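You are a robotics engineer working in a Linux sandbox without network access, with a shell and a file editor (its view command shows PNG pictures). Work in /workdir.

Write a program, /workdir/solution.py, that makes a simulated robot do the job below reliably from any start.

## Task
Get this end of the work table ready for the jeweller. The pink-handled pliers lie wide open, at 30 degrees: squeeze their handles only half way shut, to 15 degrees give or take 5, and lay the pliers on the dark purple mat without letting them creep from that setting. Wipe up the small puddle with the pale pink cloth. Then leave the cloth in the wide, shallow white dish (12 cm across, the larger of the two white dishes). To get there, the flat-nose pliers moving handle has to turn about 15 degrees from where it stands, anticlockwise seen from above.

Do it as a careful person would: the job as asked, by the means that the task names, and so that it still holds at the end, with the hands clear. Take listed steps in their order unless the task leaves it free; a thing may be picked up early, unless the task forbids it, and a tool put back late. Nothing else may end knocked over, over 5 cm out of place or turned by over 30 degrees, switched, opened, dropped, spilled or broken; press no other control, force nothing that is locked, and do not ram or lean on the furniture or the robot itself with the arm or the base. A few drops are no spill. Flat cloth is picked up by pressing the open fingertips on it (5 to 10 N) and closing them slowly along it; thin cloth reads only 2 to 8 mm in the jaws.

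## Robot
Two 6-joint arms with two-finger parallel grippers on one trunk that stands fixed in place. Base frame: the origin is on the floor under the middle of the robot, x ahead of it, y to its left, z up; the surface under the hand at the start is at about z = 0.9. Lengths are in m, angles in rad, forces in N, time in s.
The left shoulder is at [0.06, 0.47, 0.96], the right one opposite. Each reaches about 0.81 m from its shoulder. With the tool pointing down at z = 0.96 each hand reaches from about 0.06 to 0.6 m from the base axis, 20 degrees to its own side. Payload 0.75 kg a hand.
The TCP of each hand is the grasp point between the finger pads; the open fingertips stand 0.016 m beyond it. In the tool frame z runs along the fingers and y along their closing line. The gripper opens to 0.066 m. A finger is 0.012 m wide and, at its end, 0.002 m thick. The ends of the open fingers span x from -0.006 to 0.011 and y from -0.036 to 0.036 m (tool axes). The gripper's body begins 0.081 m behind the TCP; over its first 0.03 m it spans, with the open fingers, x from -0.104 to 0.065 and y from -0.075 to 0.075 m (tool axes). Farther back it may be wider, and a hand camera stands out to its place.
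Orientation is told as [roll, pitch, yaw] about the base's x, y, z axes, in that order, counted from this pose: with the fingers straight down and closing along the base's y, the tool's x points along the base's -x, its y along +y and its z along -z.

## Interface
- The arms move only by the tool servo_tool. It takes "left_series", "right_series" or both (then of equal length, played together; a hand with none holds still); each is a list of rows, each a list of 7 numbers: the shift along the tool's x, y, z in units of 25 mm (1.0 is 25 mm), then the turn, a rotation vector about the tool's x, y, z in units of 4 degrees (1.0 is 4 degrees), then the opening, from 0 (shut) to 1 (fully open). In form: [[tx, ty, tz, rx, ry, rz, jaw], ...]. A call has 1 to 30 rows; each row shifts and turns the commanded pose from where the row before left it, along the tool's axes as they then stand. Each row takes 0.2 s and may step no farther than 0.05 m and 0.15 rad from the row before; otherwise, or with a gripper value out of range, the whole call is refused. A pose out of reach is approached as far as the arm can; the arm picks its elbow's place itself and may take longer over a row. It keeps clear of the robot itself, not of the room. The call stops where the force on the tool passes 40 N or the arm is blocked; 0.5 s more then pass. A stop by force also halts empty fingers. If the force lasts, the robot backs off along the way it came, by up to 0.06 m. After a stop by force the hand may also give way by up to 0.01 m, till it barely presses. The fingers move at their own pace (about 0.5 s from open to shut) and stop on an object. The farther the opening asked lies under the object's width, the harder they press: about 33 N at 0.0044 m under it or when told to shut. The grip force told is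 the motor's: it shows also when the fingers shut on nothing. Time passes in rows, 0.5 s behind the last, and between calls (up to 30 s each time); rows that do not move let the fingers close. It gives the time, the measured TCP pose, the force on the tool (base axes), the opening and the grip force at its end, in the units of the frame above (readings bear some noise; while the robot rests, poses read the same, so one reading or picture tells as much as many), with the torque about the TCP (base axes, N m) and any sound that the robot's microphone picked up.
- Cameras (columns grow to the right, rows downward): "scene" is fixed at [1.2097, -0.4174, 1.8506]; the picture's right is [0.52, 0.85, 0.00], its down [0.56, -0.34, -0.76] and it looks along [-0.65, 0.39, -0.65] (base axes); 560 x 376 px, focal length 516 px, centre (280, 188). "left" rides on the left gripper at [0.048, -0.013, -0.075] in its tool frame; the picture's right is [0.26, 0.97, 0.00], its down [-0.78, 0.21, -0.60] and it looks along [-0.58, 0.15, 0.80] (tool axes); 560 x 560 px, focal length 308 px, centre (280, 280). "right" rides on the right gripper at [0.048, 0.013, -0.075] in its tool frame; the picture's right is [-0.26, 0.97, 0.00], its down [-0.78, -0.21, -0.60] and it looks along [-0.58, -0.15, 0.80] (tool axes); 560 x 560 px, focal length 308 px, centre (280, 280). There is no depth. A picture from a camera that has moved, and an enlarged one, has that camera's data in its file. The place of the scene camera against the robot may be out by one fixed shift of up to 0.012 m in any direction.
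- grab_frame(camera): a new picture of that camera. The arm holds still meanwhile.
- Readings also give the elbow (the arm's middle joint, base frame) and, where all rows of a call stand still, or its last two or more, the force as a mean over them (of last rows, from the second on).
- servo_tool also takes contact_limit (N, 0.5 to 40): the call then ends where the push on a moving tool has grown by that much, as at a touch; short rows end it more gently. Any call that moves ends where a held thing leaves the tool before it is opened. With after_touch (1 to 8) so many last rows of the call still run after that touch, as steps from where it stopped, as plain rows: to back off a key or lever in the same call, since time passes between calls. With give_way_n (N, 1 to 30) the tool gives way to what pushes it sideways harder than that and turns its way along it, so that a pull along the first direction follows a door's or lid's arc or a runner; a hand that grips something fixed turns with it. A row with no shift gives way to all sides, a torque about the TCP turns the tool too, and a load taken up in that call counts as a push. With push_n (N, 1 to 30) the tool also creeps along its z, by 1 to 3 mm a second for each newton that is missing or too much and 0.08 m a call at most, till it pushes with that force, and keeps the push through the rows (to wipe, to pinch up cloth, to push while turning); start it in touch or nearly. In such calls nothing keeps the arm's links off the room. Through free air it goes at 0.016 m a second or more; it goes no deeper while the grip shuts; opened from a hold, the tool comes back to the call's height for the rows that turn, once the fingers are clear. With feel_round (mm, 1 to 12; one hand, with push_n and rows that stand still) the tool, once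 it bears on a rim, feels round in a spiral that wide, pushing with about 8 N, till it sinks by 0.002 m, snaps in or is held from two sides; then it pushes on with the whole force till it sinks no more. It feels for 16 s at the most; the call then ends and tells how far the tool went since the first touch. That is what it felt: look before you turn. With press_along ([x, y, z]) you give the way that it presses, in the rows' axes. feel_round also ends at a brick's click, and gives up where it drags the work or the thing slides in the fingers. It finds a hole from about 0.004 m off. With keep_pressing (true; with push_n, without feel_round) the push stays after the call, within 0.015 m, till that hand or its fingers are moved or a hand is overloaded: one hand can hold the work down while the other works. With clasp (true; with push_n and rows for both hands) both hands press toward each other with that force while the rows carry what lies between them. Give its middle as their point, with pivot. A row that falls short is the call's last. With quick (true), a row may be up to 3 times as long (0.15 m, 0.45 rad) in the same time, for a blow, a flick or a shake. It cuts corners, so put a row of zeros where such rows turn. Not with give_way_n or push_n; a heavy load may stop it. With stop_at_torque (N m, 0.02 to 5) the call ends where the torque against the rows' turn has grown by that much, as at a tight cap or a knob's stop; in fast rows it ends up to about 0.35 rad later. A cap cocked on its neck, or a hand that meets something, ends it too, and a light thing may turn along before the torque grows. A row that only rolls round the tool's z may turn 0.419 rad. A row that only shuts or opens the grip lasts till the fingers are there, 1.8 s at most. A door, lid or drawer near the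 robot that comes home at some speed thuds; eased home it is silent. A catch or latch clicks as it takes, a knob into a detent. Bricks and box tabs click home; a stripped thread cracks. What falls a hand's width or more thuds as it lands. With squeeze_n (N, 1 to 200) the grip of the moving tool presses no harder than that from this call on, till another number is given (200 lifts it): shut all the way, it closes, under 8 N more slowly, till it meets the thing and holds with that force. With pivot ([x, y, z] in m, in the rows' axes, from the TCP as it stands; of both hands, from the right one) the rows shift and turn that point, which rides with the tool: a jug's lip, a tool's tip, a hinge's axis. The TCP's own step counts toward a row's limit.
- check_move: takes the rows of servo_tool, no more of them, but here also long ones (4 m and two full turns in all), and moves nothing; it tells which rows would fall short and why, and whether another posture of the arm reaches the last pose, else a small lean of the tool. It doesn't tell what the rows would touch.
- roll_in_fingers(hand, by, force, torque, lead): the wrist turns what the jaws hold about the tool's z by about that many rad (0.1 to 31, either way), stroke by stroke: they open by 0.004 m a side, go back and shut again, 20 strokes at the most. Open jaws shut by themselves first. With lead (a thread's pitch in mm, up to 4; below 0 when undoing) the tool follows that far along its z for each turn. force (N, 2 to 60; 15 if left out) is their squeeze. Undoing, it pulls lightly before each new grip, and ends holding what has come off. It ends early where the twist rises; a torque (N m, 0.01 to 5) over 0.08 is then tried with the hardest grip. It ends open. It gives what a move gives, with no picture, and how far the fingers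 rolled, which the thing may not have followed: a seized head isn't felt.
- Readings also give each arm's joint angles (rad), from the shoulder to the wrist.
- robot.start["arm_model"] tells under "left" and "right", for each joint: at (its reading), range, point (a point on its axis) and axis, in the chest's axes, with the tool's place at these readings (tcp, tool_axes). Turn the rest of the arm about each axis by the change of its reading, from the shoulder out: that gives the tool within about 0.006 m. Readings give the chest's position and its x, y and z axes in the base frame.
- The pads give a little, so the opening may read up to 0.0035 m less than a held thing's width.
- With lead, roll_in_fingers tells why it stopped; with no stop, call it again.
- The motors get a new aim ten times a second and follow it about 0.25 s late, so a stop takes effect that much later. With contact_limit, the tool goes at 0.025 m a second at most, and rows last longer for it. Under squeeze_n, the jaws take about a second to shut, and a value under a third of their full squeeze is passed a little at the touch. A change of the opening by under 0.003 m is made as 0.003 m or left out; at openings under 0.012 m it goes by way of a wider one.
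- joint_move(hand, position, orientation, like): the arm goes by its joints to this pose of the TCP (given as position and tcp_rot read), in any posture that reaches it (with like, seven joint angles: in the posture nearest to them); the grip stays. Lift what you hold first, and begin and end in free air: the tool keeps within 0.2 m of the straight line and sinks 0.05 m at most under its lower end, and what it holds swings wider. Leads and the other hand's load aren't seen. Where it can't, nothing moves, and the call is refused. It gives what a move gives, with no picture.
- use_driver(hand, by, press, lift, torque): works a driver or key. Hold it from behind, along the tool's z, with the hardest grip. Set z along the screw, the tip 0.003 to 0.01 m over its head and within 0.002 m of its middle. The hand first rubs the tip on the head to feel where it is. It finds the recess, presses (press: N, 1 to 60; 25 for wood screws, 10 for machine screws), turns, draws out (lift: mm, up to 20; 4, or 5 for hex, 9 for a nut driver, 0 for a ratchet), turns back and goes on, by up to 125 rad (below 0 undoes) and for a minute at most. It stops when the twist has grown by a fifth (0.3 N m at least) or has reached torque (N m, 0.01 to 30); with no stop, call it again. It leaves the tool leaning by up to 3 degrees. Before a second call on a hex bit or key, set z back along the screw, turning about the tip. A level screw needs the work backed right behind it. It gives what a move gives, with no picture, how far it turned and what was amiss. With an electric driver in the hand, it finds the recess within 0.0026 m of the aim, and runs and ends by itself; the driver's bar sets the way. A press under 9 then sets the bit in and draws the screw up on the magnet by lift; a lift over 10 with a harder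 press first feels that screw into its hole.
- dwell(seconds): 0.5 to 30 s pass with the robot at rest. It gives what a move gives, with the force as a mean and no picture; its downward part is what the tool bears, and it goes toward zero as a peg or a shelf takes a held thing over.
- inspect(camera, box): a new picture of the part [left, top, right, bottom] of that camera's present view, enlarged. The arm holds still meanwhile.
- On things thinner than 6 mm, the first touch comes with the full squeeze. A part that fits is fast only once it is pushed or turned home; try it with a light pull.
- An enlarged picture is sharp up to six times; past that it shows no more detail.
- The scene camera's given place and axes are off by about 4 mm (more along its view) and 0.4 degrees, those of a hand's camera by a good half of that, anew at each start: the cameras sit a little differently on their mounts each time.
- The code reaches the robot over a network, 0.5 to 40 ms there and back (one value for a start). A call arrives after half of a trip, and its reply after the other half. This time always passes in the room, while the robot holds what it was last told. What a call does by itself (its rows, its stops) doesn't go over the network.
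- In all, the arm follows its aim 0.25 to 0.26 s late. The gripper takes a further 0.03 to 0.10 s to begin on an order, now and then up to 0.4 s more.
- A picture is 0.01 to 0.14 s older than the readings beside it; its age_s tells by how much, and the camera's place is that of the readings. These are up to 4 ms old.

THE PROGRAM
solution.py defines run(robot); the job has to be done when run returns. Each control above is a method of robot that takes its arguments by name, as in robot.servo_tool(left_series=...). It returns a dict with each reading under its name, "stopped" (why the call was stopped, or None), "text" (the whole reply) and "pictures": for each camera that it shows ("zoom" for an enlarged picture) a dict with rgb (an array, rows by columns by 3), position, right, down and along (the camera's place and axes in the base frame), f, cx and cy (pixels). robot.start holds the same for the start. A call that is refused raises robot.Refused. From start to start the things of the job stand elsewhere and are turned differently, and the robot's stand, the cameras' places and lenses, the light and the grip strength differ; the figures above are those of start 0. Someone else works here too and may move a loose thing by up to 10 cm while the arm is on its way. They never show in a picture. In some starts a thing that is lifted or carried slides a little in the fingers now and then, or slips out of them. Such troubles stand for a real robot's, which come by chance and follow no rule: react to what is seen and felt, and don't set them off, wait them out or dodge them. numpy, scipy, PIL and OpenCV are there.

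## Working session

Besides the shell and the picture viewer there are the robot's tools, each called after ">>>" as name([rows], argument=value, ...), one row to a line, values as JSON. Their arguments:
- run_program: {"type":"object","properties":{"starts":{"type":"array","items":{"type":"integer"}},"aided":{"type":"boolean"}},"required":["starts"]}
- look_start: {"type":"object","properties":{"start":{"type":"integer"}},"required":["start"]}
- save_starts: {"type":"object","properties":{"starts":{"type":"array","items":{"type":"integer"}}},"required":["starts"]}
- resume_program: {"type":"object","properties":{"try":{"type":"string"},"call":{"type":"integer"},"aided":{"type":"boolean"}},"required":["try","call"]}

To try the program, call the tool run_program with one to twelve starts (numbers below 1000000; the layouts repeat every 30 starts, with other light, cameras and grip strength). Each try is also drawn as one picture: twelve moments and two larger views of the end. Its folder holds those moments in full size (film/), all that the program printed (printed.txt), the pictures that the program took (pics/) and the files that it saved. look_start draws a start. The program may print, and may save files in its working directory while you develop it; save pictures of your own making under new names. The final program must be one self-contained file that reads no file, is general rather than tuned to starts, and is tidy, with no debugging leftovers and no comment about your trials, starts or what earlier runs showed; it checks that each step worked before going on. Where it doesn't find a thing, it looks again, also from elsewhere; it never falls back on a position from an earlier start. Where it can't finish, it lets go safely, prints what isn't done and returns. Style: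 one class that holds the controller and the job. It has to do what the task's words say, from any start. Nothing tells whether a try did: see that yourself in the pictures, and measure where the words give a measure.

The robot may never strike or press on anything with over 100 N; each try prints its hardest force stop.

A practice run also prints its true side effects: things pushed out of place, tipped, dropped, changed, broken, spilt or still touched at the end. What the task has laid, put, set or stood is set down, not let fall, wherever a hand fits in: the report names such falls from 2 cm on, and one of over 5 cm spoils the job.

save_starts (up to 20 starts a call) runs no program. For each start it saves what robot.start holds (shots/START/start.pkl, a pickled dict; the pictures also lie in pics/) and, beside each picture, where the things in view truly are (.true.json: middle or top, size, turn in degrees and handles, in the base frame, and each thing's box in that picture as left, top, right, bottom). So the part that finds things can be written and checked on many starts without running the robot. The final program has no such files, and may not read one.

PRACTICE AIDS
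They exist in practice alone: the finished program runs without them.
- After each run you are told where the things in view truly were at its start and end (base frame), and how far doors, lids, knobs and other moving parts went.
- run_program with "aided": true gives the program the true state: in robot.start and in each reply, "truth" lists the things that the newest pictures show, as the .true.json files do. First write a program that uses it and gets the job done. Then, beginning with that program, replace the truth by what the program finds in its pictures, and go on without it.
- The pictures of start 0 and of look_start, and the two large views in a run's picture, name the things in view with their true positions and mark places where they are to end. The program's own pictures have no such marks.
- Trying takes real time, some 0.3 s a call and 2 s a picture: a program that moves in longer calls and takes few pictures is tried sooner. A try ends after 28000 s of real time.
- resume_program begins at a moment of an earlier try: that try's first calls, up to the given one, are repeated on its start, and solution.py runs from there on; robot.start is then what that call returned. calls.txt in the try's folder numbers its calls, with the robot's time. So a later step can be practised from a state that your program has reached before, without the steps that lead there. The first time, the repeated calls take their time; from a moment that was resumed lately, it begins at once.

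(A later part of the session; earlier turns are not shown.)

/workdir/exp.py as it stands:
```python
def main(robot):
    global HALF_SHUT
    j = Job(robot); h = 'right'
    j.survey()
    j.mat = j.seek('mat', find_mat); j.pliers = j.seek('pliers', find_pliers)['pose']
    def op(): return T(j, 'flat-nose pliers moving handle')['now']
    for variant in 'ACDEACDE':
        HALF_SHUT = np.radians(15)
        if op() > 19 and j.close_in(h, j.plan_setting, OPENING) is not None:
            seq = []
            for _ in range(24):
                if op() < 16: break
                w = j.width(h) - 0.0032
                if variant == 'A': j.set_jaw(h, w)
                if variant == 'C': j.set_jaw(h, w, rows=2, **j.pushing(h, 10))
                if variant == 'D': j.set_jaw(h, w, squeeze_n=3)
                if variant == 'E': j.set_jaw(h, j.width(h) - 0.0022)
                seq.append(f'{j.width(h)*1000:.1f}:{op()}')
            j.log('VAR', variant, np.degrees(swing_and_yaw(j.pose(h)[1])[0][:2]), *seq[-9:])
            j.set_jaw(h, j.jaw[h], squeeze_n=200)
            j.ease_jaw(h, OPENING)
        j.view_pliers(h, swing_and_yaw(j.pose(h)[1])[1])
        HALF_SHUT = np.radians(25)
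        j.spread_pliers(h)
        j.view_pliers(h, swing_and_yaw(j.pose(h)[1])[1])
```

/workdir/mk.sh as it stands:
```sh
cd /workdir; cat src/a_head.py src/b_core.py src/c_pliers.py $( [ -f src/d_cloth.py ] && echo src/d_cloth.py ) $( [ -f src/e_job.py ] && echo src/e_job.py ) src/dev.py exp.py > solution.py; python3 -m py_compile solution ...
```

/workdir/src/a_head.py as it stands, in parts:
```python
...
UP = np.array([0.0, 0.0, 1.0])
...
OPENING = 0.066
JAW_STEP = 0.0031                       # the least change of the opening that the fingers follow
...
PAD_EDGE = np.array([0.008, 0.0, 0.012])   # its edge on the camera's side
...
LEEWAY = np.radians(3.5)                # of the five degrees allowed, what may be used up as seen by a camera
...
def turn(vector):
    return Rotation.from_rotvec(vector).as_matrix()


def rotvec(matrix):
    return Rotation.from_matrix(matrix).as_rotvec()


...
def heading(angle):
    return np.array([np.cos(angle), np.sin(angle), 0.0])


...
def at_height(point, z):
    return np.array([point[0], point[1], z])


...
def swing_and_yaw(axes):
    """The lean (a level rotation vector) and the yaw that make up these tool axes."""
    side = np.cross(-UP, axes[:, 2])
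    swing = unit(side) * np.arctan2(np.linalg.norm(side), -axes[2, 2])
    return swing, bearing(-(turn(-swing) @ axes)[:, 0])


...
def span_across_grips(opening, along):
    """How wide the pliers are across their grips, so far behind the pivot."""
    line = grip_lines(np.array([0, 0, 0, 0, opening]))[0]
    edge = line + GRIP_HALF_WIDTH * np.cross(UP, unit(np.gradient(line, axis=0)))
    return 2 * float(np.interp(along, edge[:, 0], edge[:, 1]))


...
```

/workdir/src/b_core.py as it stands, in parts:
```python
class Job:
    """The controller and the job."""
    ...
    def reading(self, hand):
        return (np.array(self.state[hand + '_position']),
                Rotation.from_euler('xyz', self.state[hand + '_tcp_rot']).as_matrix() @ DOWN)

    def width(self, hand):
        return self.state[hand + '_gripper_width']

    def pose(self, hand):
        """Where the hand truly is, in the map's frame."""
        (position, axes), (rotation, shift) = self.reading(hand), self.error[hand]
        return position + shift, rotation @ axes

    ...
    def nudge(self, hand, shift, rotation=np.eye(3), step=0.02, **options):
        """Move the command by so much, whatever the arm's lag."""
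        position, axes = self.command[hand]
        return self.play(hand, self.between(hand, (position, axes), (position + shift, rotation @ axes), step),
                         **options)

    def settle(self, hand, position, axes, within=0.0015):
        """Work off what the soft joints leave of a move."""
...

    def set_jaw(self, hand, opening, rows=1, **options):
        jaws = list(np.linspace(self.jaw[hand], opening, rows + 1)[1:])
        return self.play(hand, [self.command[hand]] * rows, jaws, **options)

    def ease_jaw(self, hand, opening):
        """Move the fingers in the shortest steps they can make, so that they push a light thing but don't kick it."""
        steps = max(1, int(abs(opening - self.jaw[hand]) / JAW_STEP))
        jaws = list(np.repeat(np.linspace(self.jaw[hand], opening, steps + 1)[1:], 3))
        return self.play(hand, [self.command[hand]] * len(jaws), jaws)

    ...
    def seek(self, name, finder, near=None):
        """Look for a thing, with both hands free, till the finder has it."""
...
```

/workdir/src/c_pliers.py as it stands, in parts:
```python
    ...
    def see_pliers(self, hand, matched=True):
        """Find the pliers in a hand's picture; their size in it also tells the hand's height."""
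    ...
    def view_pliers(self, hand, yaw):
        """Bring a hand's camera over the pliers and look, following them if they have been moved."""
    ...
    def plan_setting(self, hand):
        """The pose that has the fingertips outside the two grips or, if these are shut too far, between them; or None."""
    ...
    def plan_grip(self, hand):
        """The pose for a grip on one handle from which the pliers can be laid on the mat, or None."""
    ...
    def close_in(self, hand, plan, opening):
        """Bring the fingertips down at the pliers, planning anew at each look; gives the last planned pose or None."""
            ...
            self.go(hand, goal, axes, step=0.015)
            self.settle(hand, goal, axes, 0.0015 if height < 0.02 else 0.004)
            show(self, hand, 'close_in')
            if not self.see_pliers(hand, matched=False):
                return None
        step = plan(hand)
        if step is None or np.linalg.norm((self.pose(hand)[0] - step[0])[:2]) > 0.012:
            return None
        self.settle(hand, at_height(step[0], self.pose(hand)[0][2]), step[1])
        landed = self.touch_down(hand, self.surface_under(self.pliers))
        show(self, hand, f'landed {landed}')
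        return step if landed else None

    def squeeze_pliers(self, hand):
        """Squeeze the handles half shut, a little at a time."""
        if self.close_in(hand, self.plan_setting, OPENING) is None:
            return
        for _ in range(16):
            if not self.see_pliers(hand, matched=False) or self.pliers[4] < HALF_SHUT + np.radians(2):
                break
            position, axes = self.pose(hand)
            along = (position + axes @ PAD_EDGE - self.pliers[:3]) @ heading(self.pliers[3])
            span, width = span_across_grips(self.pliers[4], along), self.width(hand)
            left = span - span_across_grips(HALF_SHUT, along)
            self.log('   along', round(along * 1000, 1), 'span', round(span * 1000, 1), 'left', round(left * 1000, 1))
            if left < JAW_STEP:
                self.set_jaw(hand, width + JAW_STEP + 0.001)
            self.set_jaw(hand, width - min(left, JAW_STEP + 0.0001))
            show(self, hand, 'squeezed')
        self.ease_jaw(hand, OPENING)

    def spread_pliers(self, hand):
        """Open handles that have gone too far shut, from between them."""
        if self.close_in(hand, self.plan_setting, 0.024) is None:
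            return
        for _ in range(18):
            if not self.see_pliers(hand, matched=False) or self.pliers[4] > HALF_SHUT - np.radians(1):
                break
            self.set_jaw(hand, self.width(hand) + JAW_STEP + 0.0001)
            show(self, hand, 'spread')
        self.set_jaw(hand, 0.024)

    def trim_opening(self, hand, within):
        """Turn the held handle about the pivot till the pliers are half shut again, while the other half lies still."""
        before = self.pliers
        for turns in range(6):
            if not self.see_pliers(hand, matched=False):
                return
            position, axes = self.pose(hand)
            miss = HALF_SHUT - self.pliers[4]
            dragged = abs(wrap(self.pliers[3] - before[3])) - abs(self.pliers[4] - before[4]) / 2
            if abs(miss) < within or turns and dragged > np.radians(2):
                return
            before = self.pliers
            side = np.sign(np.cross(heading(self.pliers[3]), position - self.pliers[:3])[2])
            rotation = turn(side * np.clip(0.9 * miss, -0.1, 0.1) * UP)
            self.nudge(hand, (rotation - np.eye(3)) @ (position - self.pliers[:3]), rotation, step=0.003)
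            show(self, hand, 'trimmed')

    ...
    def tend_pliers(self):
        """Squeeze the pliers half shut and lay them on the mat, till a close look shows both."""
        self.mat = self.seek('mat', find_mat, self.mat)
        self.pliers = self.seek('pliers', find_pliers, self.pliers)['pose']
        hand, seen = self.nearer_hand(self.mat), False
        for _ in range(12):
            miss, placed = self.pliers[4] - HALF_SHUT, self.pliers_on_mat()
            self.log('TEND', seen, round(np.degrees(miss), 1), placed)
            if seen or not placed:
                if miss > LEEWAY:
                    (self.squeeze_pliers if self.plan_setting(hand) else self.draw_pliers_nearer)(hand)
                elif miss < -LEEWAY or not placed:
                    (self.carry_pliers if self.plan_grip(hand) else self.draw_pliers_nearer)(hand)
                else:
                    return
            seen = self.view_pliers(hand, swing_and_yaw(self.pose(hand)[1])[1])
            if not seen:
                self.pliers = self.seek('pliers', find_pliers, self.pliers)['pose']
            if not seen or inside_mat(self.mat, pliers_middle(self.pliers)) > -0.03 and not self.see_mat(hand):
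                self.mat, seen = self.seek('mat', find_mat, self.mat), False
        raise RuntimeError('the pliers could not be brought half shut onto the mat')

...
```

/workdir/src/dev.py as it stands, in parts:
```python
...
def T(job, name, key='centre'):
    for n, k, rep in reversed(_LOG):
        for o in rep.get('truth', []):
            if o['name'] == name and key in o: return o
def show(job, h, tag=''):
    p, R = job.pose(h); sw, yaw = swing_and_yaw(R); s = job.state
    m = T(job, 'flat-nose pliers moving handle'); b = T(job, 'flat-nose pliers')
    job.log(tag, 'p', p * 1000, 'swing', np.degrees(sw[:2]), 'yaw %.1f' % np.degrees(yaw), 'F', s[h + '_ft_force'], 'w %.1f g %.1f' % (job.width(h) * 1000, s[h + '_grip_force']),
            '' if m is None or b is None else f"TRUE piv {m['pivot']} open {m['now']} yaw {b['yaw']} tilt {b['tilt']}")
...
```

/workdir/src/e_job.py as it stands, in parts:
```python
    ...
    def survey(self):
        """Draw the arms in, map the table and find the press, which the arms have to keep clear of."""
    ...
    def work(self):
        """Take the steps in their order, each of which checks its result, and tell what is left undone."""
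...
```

```bash
cd /workdir && python3 - <<'EOF'
def sub(path, old, new, n=1):
    t=open(path).read(); assert t.count(old)>=1,(path,old); assert n!=1 or t.count(old)==1,(path,old,t.count(old)); open(path,'w').write(t.replace(old,new))
B='src/b_core.py'; C='src/c_pliers.py'
sub(B,'''    def set_jaw(self''','''    def sink(self, hand, position, axes):
        """Come down to a pose in short steps, each of which also works off the drift that the joints' friction brings."""
        for _ in range(14):
            now, now_axes = self.pose(hand)
            shift = position - now
            blocked = self.command[hand][0][2] < self.reading(hand)[0][2] - 0.008
            self.log('   sink', shift * 1000, round((self.command[hand][0][2] - self.reading(hand)[0][2]) * 1000, 1))
            if shift[2] > -0.002 or blocked:
                return
            drop = 0.001 if np.linalg.norm(shift[:2]) > 0.004 else min(0.004, -shift[2])
            self.nudge(hand, at_height(0.9 * shift, -drop), turn(0.8 * rotvec(axes @ now_axes.T)))

    def set_jaw(self''')
sub(C,"        self.settle(hand, at_height(step[0], self.pose(hand)[0][2]), step[1])\n","        self.sink(hand, step[0] + 0.003 * UP, step[1])\n")
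t=open(C).read()
a=t.index("    def squeeze_pliers"); b=t.index("    def trim_opening")
t=t[:a]+'''    def squeeze_pliers(self, hand):
        """Squeeze the handles half shut, looking after each step. Near the end the fingers take short bites,
        each with a run-up, as they cannot make a short step and a long one would kick the loose joint shut."""
        if self.close_in(hand, self.plan_setting, OPENING) is None:
            return
        for _ in range(24):
            if not self.see_pliers(hand, matched=False) or self.pliers[4] < HALF_SHUT + np.radians(1.2):
                break
            position, axes = self.pose(hand)
            along = (position + axes @ PAD_EDGE - self.pliers[:3]) @ heading(self.pliers[3])
            span, final = (span_across_grips(opening, along) for opening in (self.pliers[4], HALF_SHUT))
            if self.jaw[hand] - JAW_STEP > min(span, final + 0.007):
                self.set_jaw(hand, self.jaw[hand] - JAW_STEP)
            else:
                goal = self.jaw[hand] - min(span - final, 0.0015)
                self.set_jaw(hand, self.width(hand) + 0.004)
                self.set_jaw(hand, goal)
            show(self, hand, 'squeezed')
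        self.ease_jaw(hand, OPENING)

    def spread_pliers(self, hand):
        """Open handles that have gone too far shut, from between them."""
        if self.close_in(hand, self.plan_setting, 0.016) is None:
            return
        for _ in range(18):
            if not self.see_pliers(hand, matched=False) or self.pliers[4] > HALF_SHUT - np.radians(1.5):
                break
            self.set_jaw(hand, self.jaw[hand] + JAW_STEP)
            show(self, hand, 'spread')
        self.set_jaw(hand, max(0.016, self.width(hand) - 0.012))

'''+t[b:]
open(C,'w').write(t)
sub(C,'''                if miss > LEEWAY:
                    (self.squeeze_pliers if self.plan_setting(hand) else self.draw_pliers_nearer)(hand)
                elif miss < -LEEWAY or not placed:
                    (self.carry_pliers if self.plan_grip(hand) else self.draw_pliers_nearer)(hand)
                else:
                    return
''','''                if abs(miss) > LEEWAY:
                    action, plan = self.squeeze_pliers if miss > 0 else self.spread_pliers, self.plan_setting
                elif not placed:
                    action, plan = self.carry_pliers, self.plan_grip
                else:
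                    return
                (action if plan(hand) else self.draw_pliers_nearer)(hand)
''')
open('exp.py','w').write('''def main(robot):
    global HALF_SHUT
    j = Job(robot); h = 'right'
    j.survey()
    j.mat = j.seek('mat', find_mat); j.pliers = j.seek('pliers', find_pliers)['pose']
    def op(): return T(j, 'flat-nose pliers moving handle')['now']
    for variant in range(5):
        HALF_SHUT = np.radians(15)
        if op() > 19:
            j.squeeze_pliers(h)
        j.view_pliers(h, swing_and_yaw(j.pose(h)[1])[1])
        HALF_SHUT = np.radians(27)
        if op() < 25:
            j.spread_pliers(h)
        j.view_pliers(h, swing_and_yaw(j.pose(h)[1])[1])
''')
EOF
sh mk.sh
cat > sq.sh <<'EOF'
for r in runs/$1_start*; do echo -n $r; grep "squeezed\|spread\|landed" $r/dev.txt | sed -E 's/.*(squeezed|spread).* w ([0-9.]+) .*open ([0-9.]+) .*/S \2:\3/; s/.*landed (\w+).* w ([0-9.]+) .*open ([0-9.]+) .*/L \1 \2:\3/' | awk '{if($1=="L") {printf "\n  %s %s | ",$2,$3; split($3,a,":"); last=a[2]} else {split($2,a,":"); if (a[2]!=last) printf "%s ",$2; last=a[2]}}'; echo; done
EOF
```

```text
(no output)
```

>>> run_program(starts=[0,31], aided=true)

```text
start 0: the program ran to its end; ended at 553 s after 504 calls; force stops 0; side effects: none; picture: runs/023_start0/film.png
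truly, at the start (base frame, m): flat-nose pliers moving handle middle [0.504, -0.031, 0.905], turned to 30.0 degrees (shut 0.0, open 30.0); flat-nose pliers middle [0.483, -0.067, 0.905], turned -37.0 degrees; bead mat top [0.323, -0.19, 0.904], turned 123.0 degrees; polishing cloth middle [0.388, 0.106, 0.901], its own corners [[0.461, 0.185, 0.902], [0.314, 0.179, 0.902], [0.316, 0.032, 0.901], [0.463, 0.039, 0.901]], 100% lying open; drip dish top [0.627, 0.277, 0.904], turned -106.0 degrees; bead mat middle [0.323, -0.19, 0.902], turned 123.0 degrees; plain ring middle [0.42, 0.23, 0.903], turned 180.0 degrees; plain ring middle [0.47, 0.23, 0.903], turned 180.0 degrees; ring reducing press ram middle [0.47, 0.41, 1.037], slid to -0.0 (shut 0.0, open 0.046); ring reducing press lever middle [0.5, 0.384, 1.203], turned to -0.0 degrees (shut 0.0, open 65.0); drip dish middle [0.627, 0.277, 0.911], turned -106.0 degrees
truly, at the end (base frame, m): flat-nose pliers moving handle middle [0.486, -0.034, 0.905], turned to 27.4 degrees (shut 0.0, open 30.0); flat-nose pliers middle [0.463, -0.067, 0.905], turned -43.0 degrees; bead mat top [0.323, -0.19, 0.904], turned 123.0 degrees; polishing cloth middle [0.388, 0.106, 0.901], its own corners [[0.461, 0.185, 0.901], [0.314, 0.179, 0.902], [0.316, 0.032, 0.901], [0.463, 0.039, 0.901]], 100% lying open; drip dish top [0.627, 0.277, 0.904], turned -106.0 degrees; bead mat middle [0.323, -0.19, 0.902], turned 123.0 degrees; ring reducing press ram middle [0.47, 0.41, 1.037], slid to -0.0 (shut 0.0, open 0.046); ring reducing press lever middle [0.5, 0.384, 1.203], turned to -0.0 degrees (shut 0.0, open 65.0); composing table clasps drawer middle [0.6, 0.051, 0.736], slid to 0.0 (shut 0.0, open 0.668); plain ring middle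 [0.47, 0.23, 0.903], turned 180.0 degrees; plain ring middle [0.42, 0.23, 0.903], turned 180.0 degrees; chasing hammer middle [0.75, 0.08, 0.914], turned -176.0 degrees; bead sorting tray middle [0.605, 0.48, 0.91], turned 180.0 degrees; drip dish middle [0.627, 0.277, 0.911], turned -106.0 degrees; glass bead middle [0.64, 0.421, 0.909], turned 174.0 degrees; steel bench block middle [0.77, 0.23, 0.915], turned 0.0 degrees
truly, parts that move: flat-nose pliers moving handle turns from 0 (shut) to 30 (open) degrees: 30 at the start, 12 to 30 on the way, 27.4 at the end; ring reducing press ram slides from 0 (shut) to 46 (open) mm: -0 at the start, -0 to -0 on the way, -0 at the end; ring reducing press lever turns from 0 (shut) to 65 (open) degrees: -0 at the start, -0 to -0 on the way, -0 at the end; composing table clasps drawer slides from 0 (shut) to 668 (open) mm: 0 at the start, 0 to 0 on the way, 0 at the end; composing table chains drawer slides from 0 (shut) to 668 (open) mm: 0 at the start, 0 to 0 on the way, 0 at the end

start 31: the program ran to its end; ended at 458 s after 390 calls; force stops 0; side effects: none; picture: runs/023_start31/film.png
truly, at the start (base frame, m): flat-nose pliers moving handle middle [0.57, -0.167, 0.905], turned to 30.0 degrees (shut 0.0, open 30.0); flat-nose pliers middle [0.534, -0.147, 0.905], turned -126.0 degrees; bead mat top [0.389, -0.212, 0.904], turned 10.0 degrees; polishing cloth middle [0.438, 0.006, 0.901], its own corners [[0.511, 0.085, 0.902], [0.364, 0.079, 0.902], [0.366, -0.068, 0.901], [0.513, -0.061, 0.901]], 100% lying open; drip dish top [0.607, 0.149, 0.904], turned 177.0 degrees; plain ring middle [0.47, 0.13, 0.903], turned 180.0 degrees; plain ring middle [0.52, 0.13, 0.903], turned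 180.0 degrees; bead mat middle [0.389, -0.212, 0.902], turned 10.0 degrees; ring reducing press ram middle [0.52, 0.31, 1.037], slid to -0.0 (shut 0.0, open 0.046); drip dish middle [0.607, 0.149, 0.911], turned 177.0 degrees
truly, at the end (base frame, m): flat-nose pliers moving handle middle [0.571, -0.154, 0.905], turned to 29.2 degrees (shut 0.0, open 30.0); flat-nose pliers middle [0.533, -0.138, 0.905], turned -121.0 degrees; bead mat top [0.389, -0.212, 0.904], turned 10.0 degrees; polishing cloth middle [0.438, 0.006, 0.901], its own corners [[0.511, 0.085, 0.901], [0.364, 0.079, 0.902], [0.366, -0.068, 0.901], [0.513, -0.061, 0.901]], 100% lying open; drip dish top [0.607, 0.149, 0.904], turned 177.0 degrees; bead mat middle [0.389, -0.212, 0.902], turned 10.0 degrees; plain ring middle [0.52, 0.13, 0.903], turned 180.0 degrees; plain ring middle [0.47, 0.13, 0.903], turned 180.0 degrees; chasing hammer middle [0.8, -0.02, 0.914], turned -176.0 degrees; ring reducing press ram middle [0.52, 0.31, 1.037], slid to -0.0 (shut 0.0, open 0.046); drip dish middle [0.607, 0.149, 0.911], turned 177.0 degrees; ring reducing press lever middle [0.55, 0.284, 1.203], turned to -0.0 degrees (shut 0.0, open 65.0); steel bench block middle [0.82, 0.13, 0.915], turned 0.0 degrees; glass bead middle [0.639, 0.454, 0.909], turned 163.0 degrees; glass bead middle [0.64, 0.437, 0.909], turned 166.0 degrees; glass bead middle [0.639, 0.421, 0.909], turned -163.0 degrees
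truly, parts that move: flat-nose pliers moving handle turns from 0 (shut) to 30 (open) degrees: 30 at the start, 14.2 to 30 on the way, 29.2 at the end; ring reducing press ram slides from 0 (shut) to 46 (open) mm: -0 at the start, -0 to -0 on the way, -0 at the end; ring reducing press lever turns from 0 (shut) to 65 (open) degrees: -0 at the start, -0 to -0 on the way, -0 at the end
```

```bash
cd /workdir && sh sq.sh 023; grep "sink\|touch" runs/023_start0/dev.txt | cut -c1-70 | head -30
```

```text
runs/023_start0
  True 66.1:30.0 | 63.1:29.5 60.4:28.8 57.0:27.8 54.7:27.1 51.7:26.2 49.0:23.1 47.1:21.0 46.4:20.1 44.8:18.7 42.9:14.9 
  True 16.3:15.6 | 19.0:16.7 21.7:19.9 24.7:23.8 28.5:28.4 
  True 66.1:30.0 | 58.1:29.9 54.3:28.4 51.3:27.6 45.6:22.5 46.0:22.4 42.9:17.9 41.0:14.5 
  True 15.6:15.5 | 18.6:18.2 22.4:22.9 25.5:26.5 
  True 66.1:29.7 | 53.6:29.0 50.5:25.6 49.8:24.5 47.5:22.3 46.0:19.6 44.5:16.7 43.3:14.7 
  True 15.6:16.2 | 19.4:21.0 22.4:24.9 25.1:27.5 
  True 66.1:28.2 | 51.3:27.5 46.7:22.8 44.8:20.4 42.9:18.6 39.1:12.0 
  True 16.0:14.1 | 19.0:15.7 22.0:18.2 24.7:21.3 28.9:26.1 
  True 66.1:28.0 | 54.3:27.7 52.1:26.8 50.2:24.9 49.4:23.7 47.1:20.8 46.4:19.4 44.5:17.1 43.3:15.8 
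  True 14.8:18.3 | 18.2:18.9 22.0:23.3 25.1:27.1 
runs/023_start31
  True 65.8:30.0 | 53.9:29.0 51.9:26.0 51.0:24.6 49.0:21.3 48.1:20.2 46.1:15.7 
  True 15.4:15.8 | 19.1:16.5 21.5:19.2 25.2:23.4 27.5:26.0 
  True 65.8:26.0 | 57.1:24.5 53.9:22.5 52.2:21.5 50.8:20.8 49.0:18.4 47.6:16.7 47.0:15.2 
  True 15.9:15.2 | 18.8:16.5 21.5:19.9 25.2:24.8 28.1:27.4 
  True 65.8:27.4 | 53.6:26.3 50.8:25.4 48.7:23.4 47.8:22.3 45.8:19.2 44.4:17.6 43.2:15.8 
  True 15.4:15.8 | 19.1:17.3 21.5:20.1 24.9:24.6 27.3:27.0 
  True 65.8:27.0 | 60.0:26.3 57.1:25.0 54.2:22.7 50.8:22.6 49.0:20.3 47.8:19.0 46.1:15.9 
  True 16.2:15.9 | 18.8:17.6 21.5:20.6 25.2:25.0 27.8:27.9 
  True 65.8:27.9 | 50.5:27.2 49.3:26.8 47.3:25.7 46.1:23.7 44.1:20.3 42.9:19.1 41.8:17.3 39.7:14.2 
  True 15.7:14.3 | 18.6:18.1 22.3:22.9 25.5:25.8 28.1:29.2 
[31s #28]    sink [  4.2   3.8 -16.8] -2.0
[32s #29]    sink [  1.1   0.8 -15.9] -2.1
[33s #30]    sink [  0.3   0.  -11.5] -1.7
[34s #31]    sink [ -0.8  -0.7 -11.3] -5.5
[35s #32]    sink [-0.2  0.4 -4.3] -2.5
[36s #33]    sink [-0.8  0.4 -0.4] -2.6
[37s #34] touch: gap 1.2 sunk 0.0 [19.2, 10.8, 9.1]
[90s #88]    sink [  4.7   4.1 -13.3] 7.8
[91s #89]    sink [  1.   -0.6 -19.3] 0.8
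[92s #90]    sink [  0.2  -1.5 -16. ] 0.1
[93s #91]    sink [-0.9 -0.9 -8.7] 3.4
[94s #92]    sink [-0.6 -0.2 -4.5] 3.6
[94s #93]    sink [-0.8 -0.7  0.8] 4.9
[96s #94] touch: gap 0.6 sunk 0.1 [23.0, 18.8, 10.2]
[142s #131]    sink [  5.    4.4 -19.5] -8.6
[147s #132] touch: gap 20.3 sunk 18.4 [-9.9, -7.8, 5.4]
[149s #133] touch: gap 2.0 sunk 0.0 [7.1, 1.0, 13.2]
[197s #181]    sink [  4.5   4.4 -10.8] 4.2
[199s #182]    sink [ 1.5  1.7 -6.9] 7.1
[200s #183]    sink [ 0.5  0.6 -3.1] 6.9
[201s #184]    sink [-0.3 -2.1 -1. ] 6.0
[202s #185] touch: gap 1.8 sunk 0.6 [23.2, 15.7, 14.5]
[242s #217]    sink [  3.9   4.5 -12.2] 2.7
[244s #218]    sink [ 2.7  2.2 -8.9] 5.0
[245s #219]    sink [-1.  -0.7 -1.6] 8.3
[246s #220] touch: gap 3.3 sunk 0.4 [14.3, 8.9, 9.4]
[301s #274]    sink [  3.3   1.3 -16.4] -1.4
[305s #275]    sink [ 0.7  1.4 -9.8] 1.2
[306s #276]    sink [ 0.3  0.8 -6.5] 0.5
[306s #277]    sink [-1.6 -1.2 -4.7] -1.7
```

```bash
cd /workdir && sed -i 's/blocked = self.command\[hand\]\[0\]\[2\] < self.reading(hand)\[0\]\[2\] - 0.008/blocked = self.command[hand][0][2] < self.reading(hand)[0][2] - 0.012/' src/b_core.py && cat > exp.py <<'EOF'
def main(robot):
    Job(robot).work()
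EOF
sh mk.sh
cat > res.py <<'EOF'
import sys,glob,re
n=sys.argv[1]
for d in sorted(glob.glob(f'/workdir/runs/{n}_start*'),key=lambda d:int(d.split('start')[-1])):
    t=open(d+'/dev.txt').read()
    lo=[a+('' if b=='True' else '!') for a,b in re.findall(r'look \w+ ([\d.]+) (\w+)',t)]
    print(d.split('/')[-1],'tend',' '.join(a+('M' if b=='True' else '') for a,b in re.findall(r'TEND \w+ ([-\d.]+) (\w+)',t)),'| land',''.join(x[0] for x in re.findall(r'landed (\w+)',t)),'trim',len(re.findall('trimmed',t)),'drawn',len(re.findall('drawn',t)),'pinch',len(re.findall('pinched',t)),'drops',re.findall(r'DROPS ([\d.]{1,4})',t),'stow',''.join(x[0] for x in re.findall(r'STOWED (\w+)',t)),'lost',len(re.findall('STOP.*left the tool',t)),'otherstops',len([s for s in re.findall('STOP.*',t) if 'left the tool' not in s]),'looks',len(lo),[x for x in lo if '!' in x],'EXC' if 'Traceback' in t else '')
EOF
```

```text
(no output)
```

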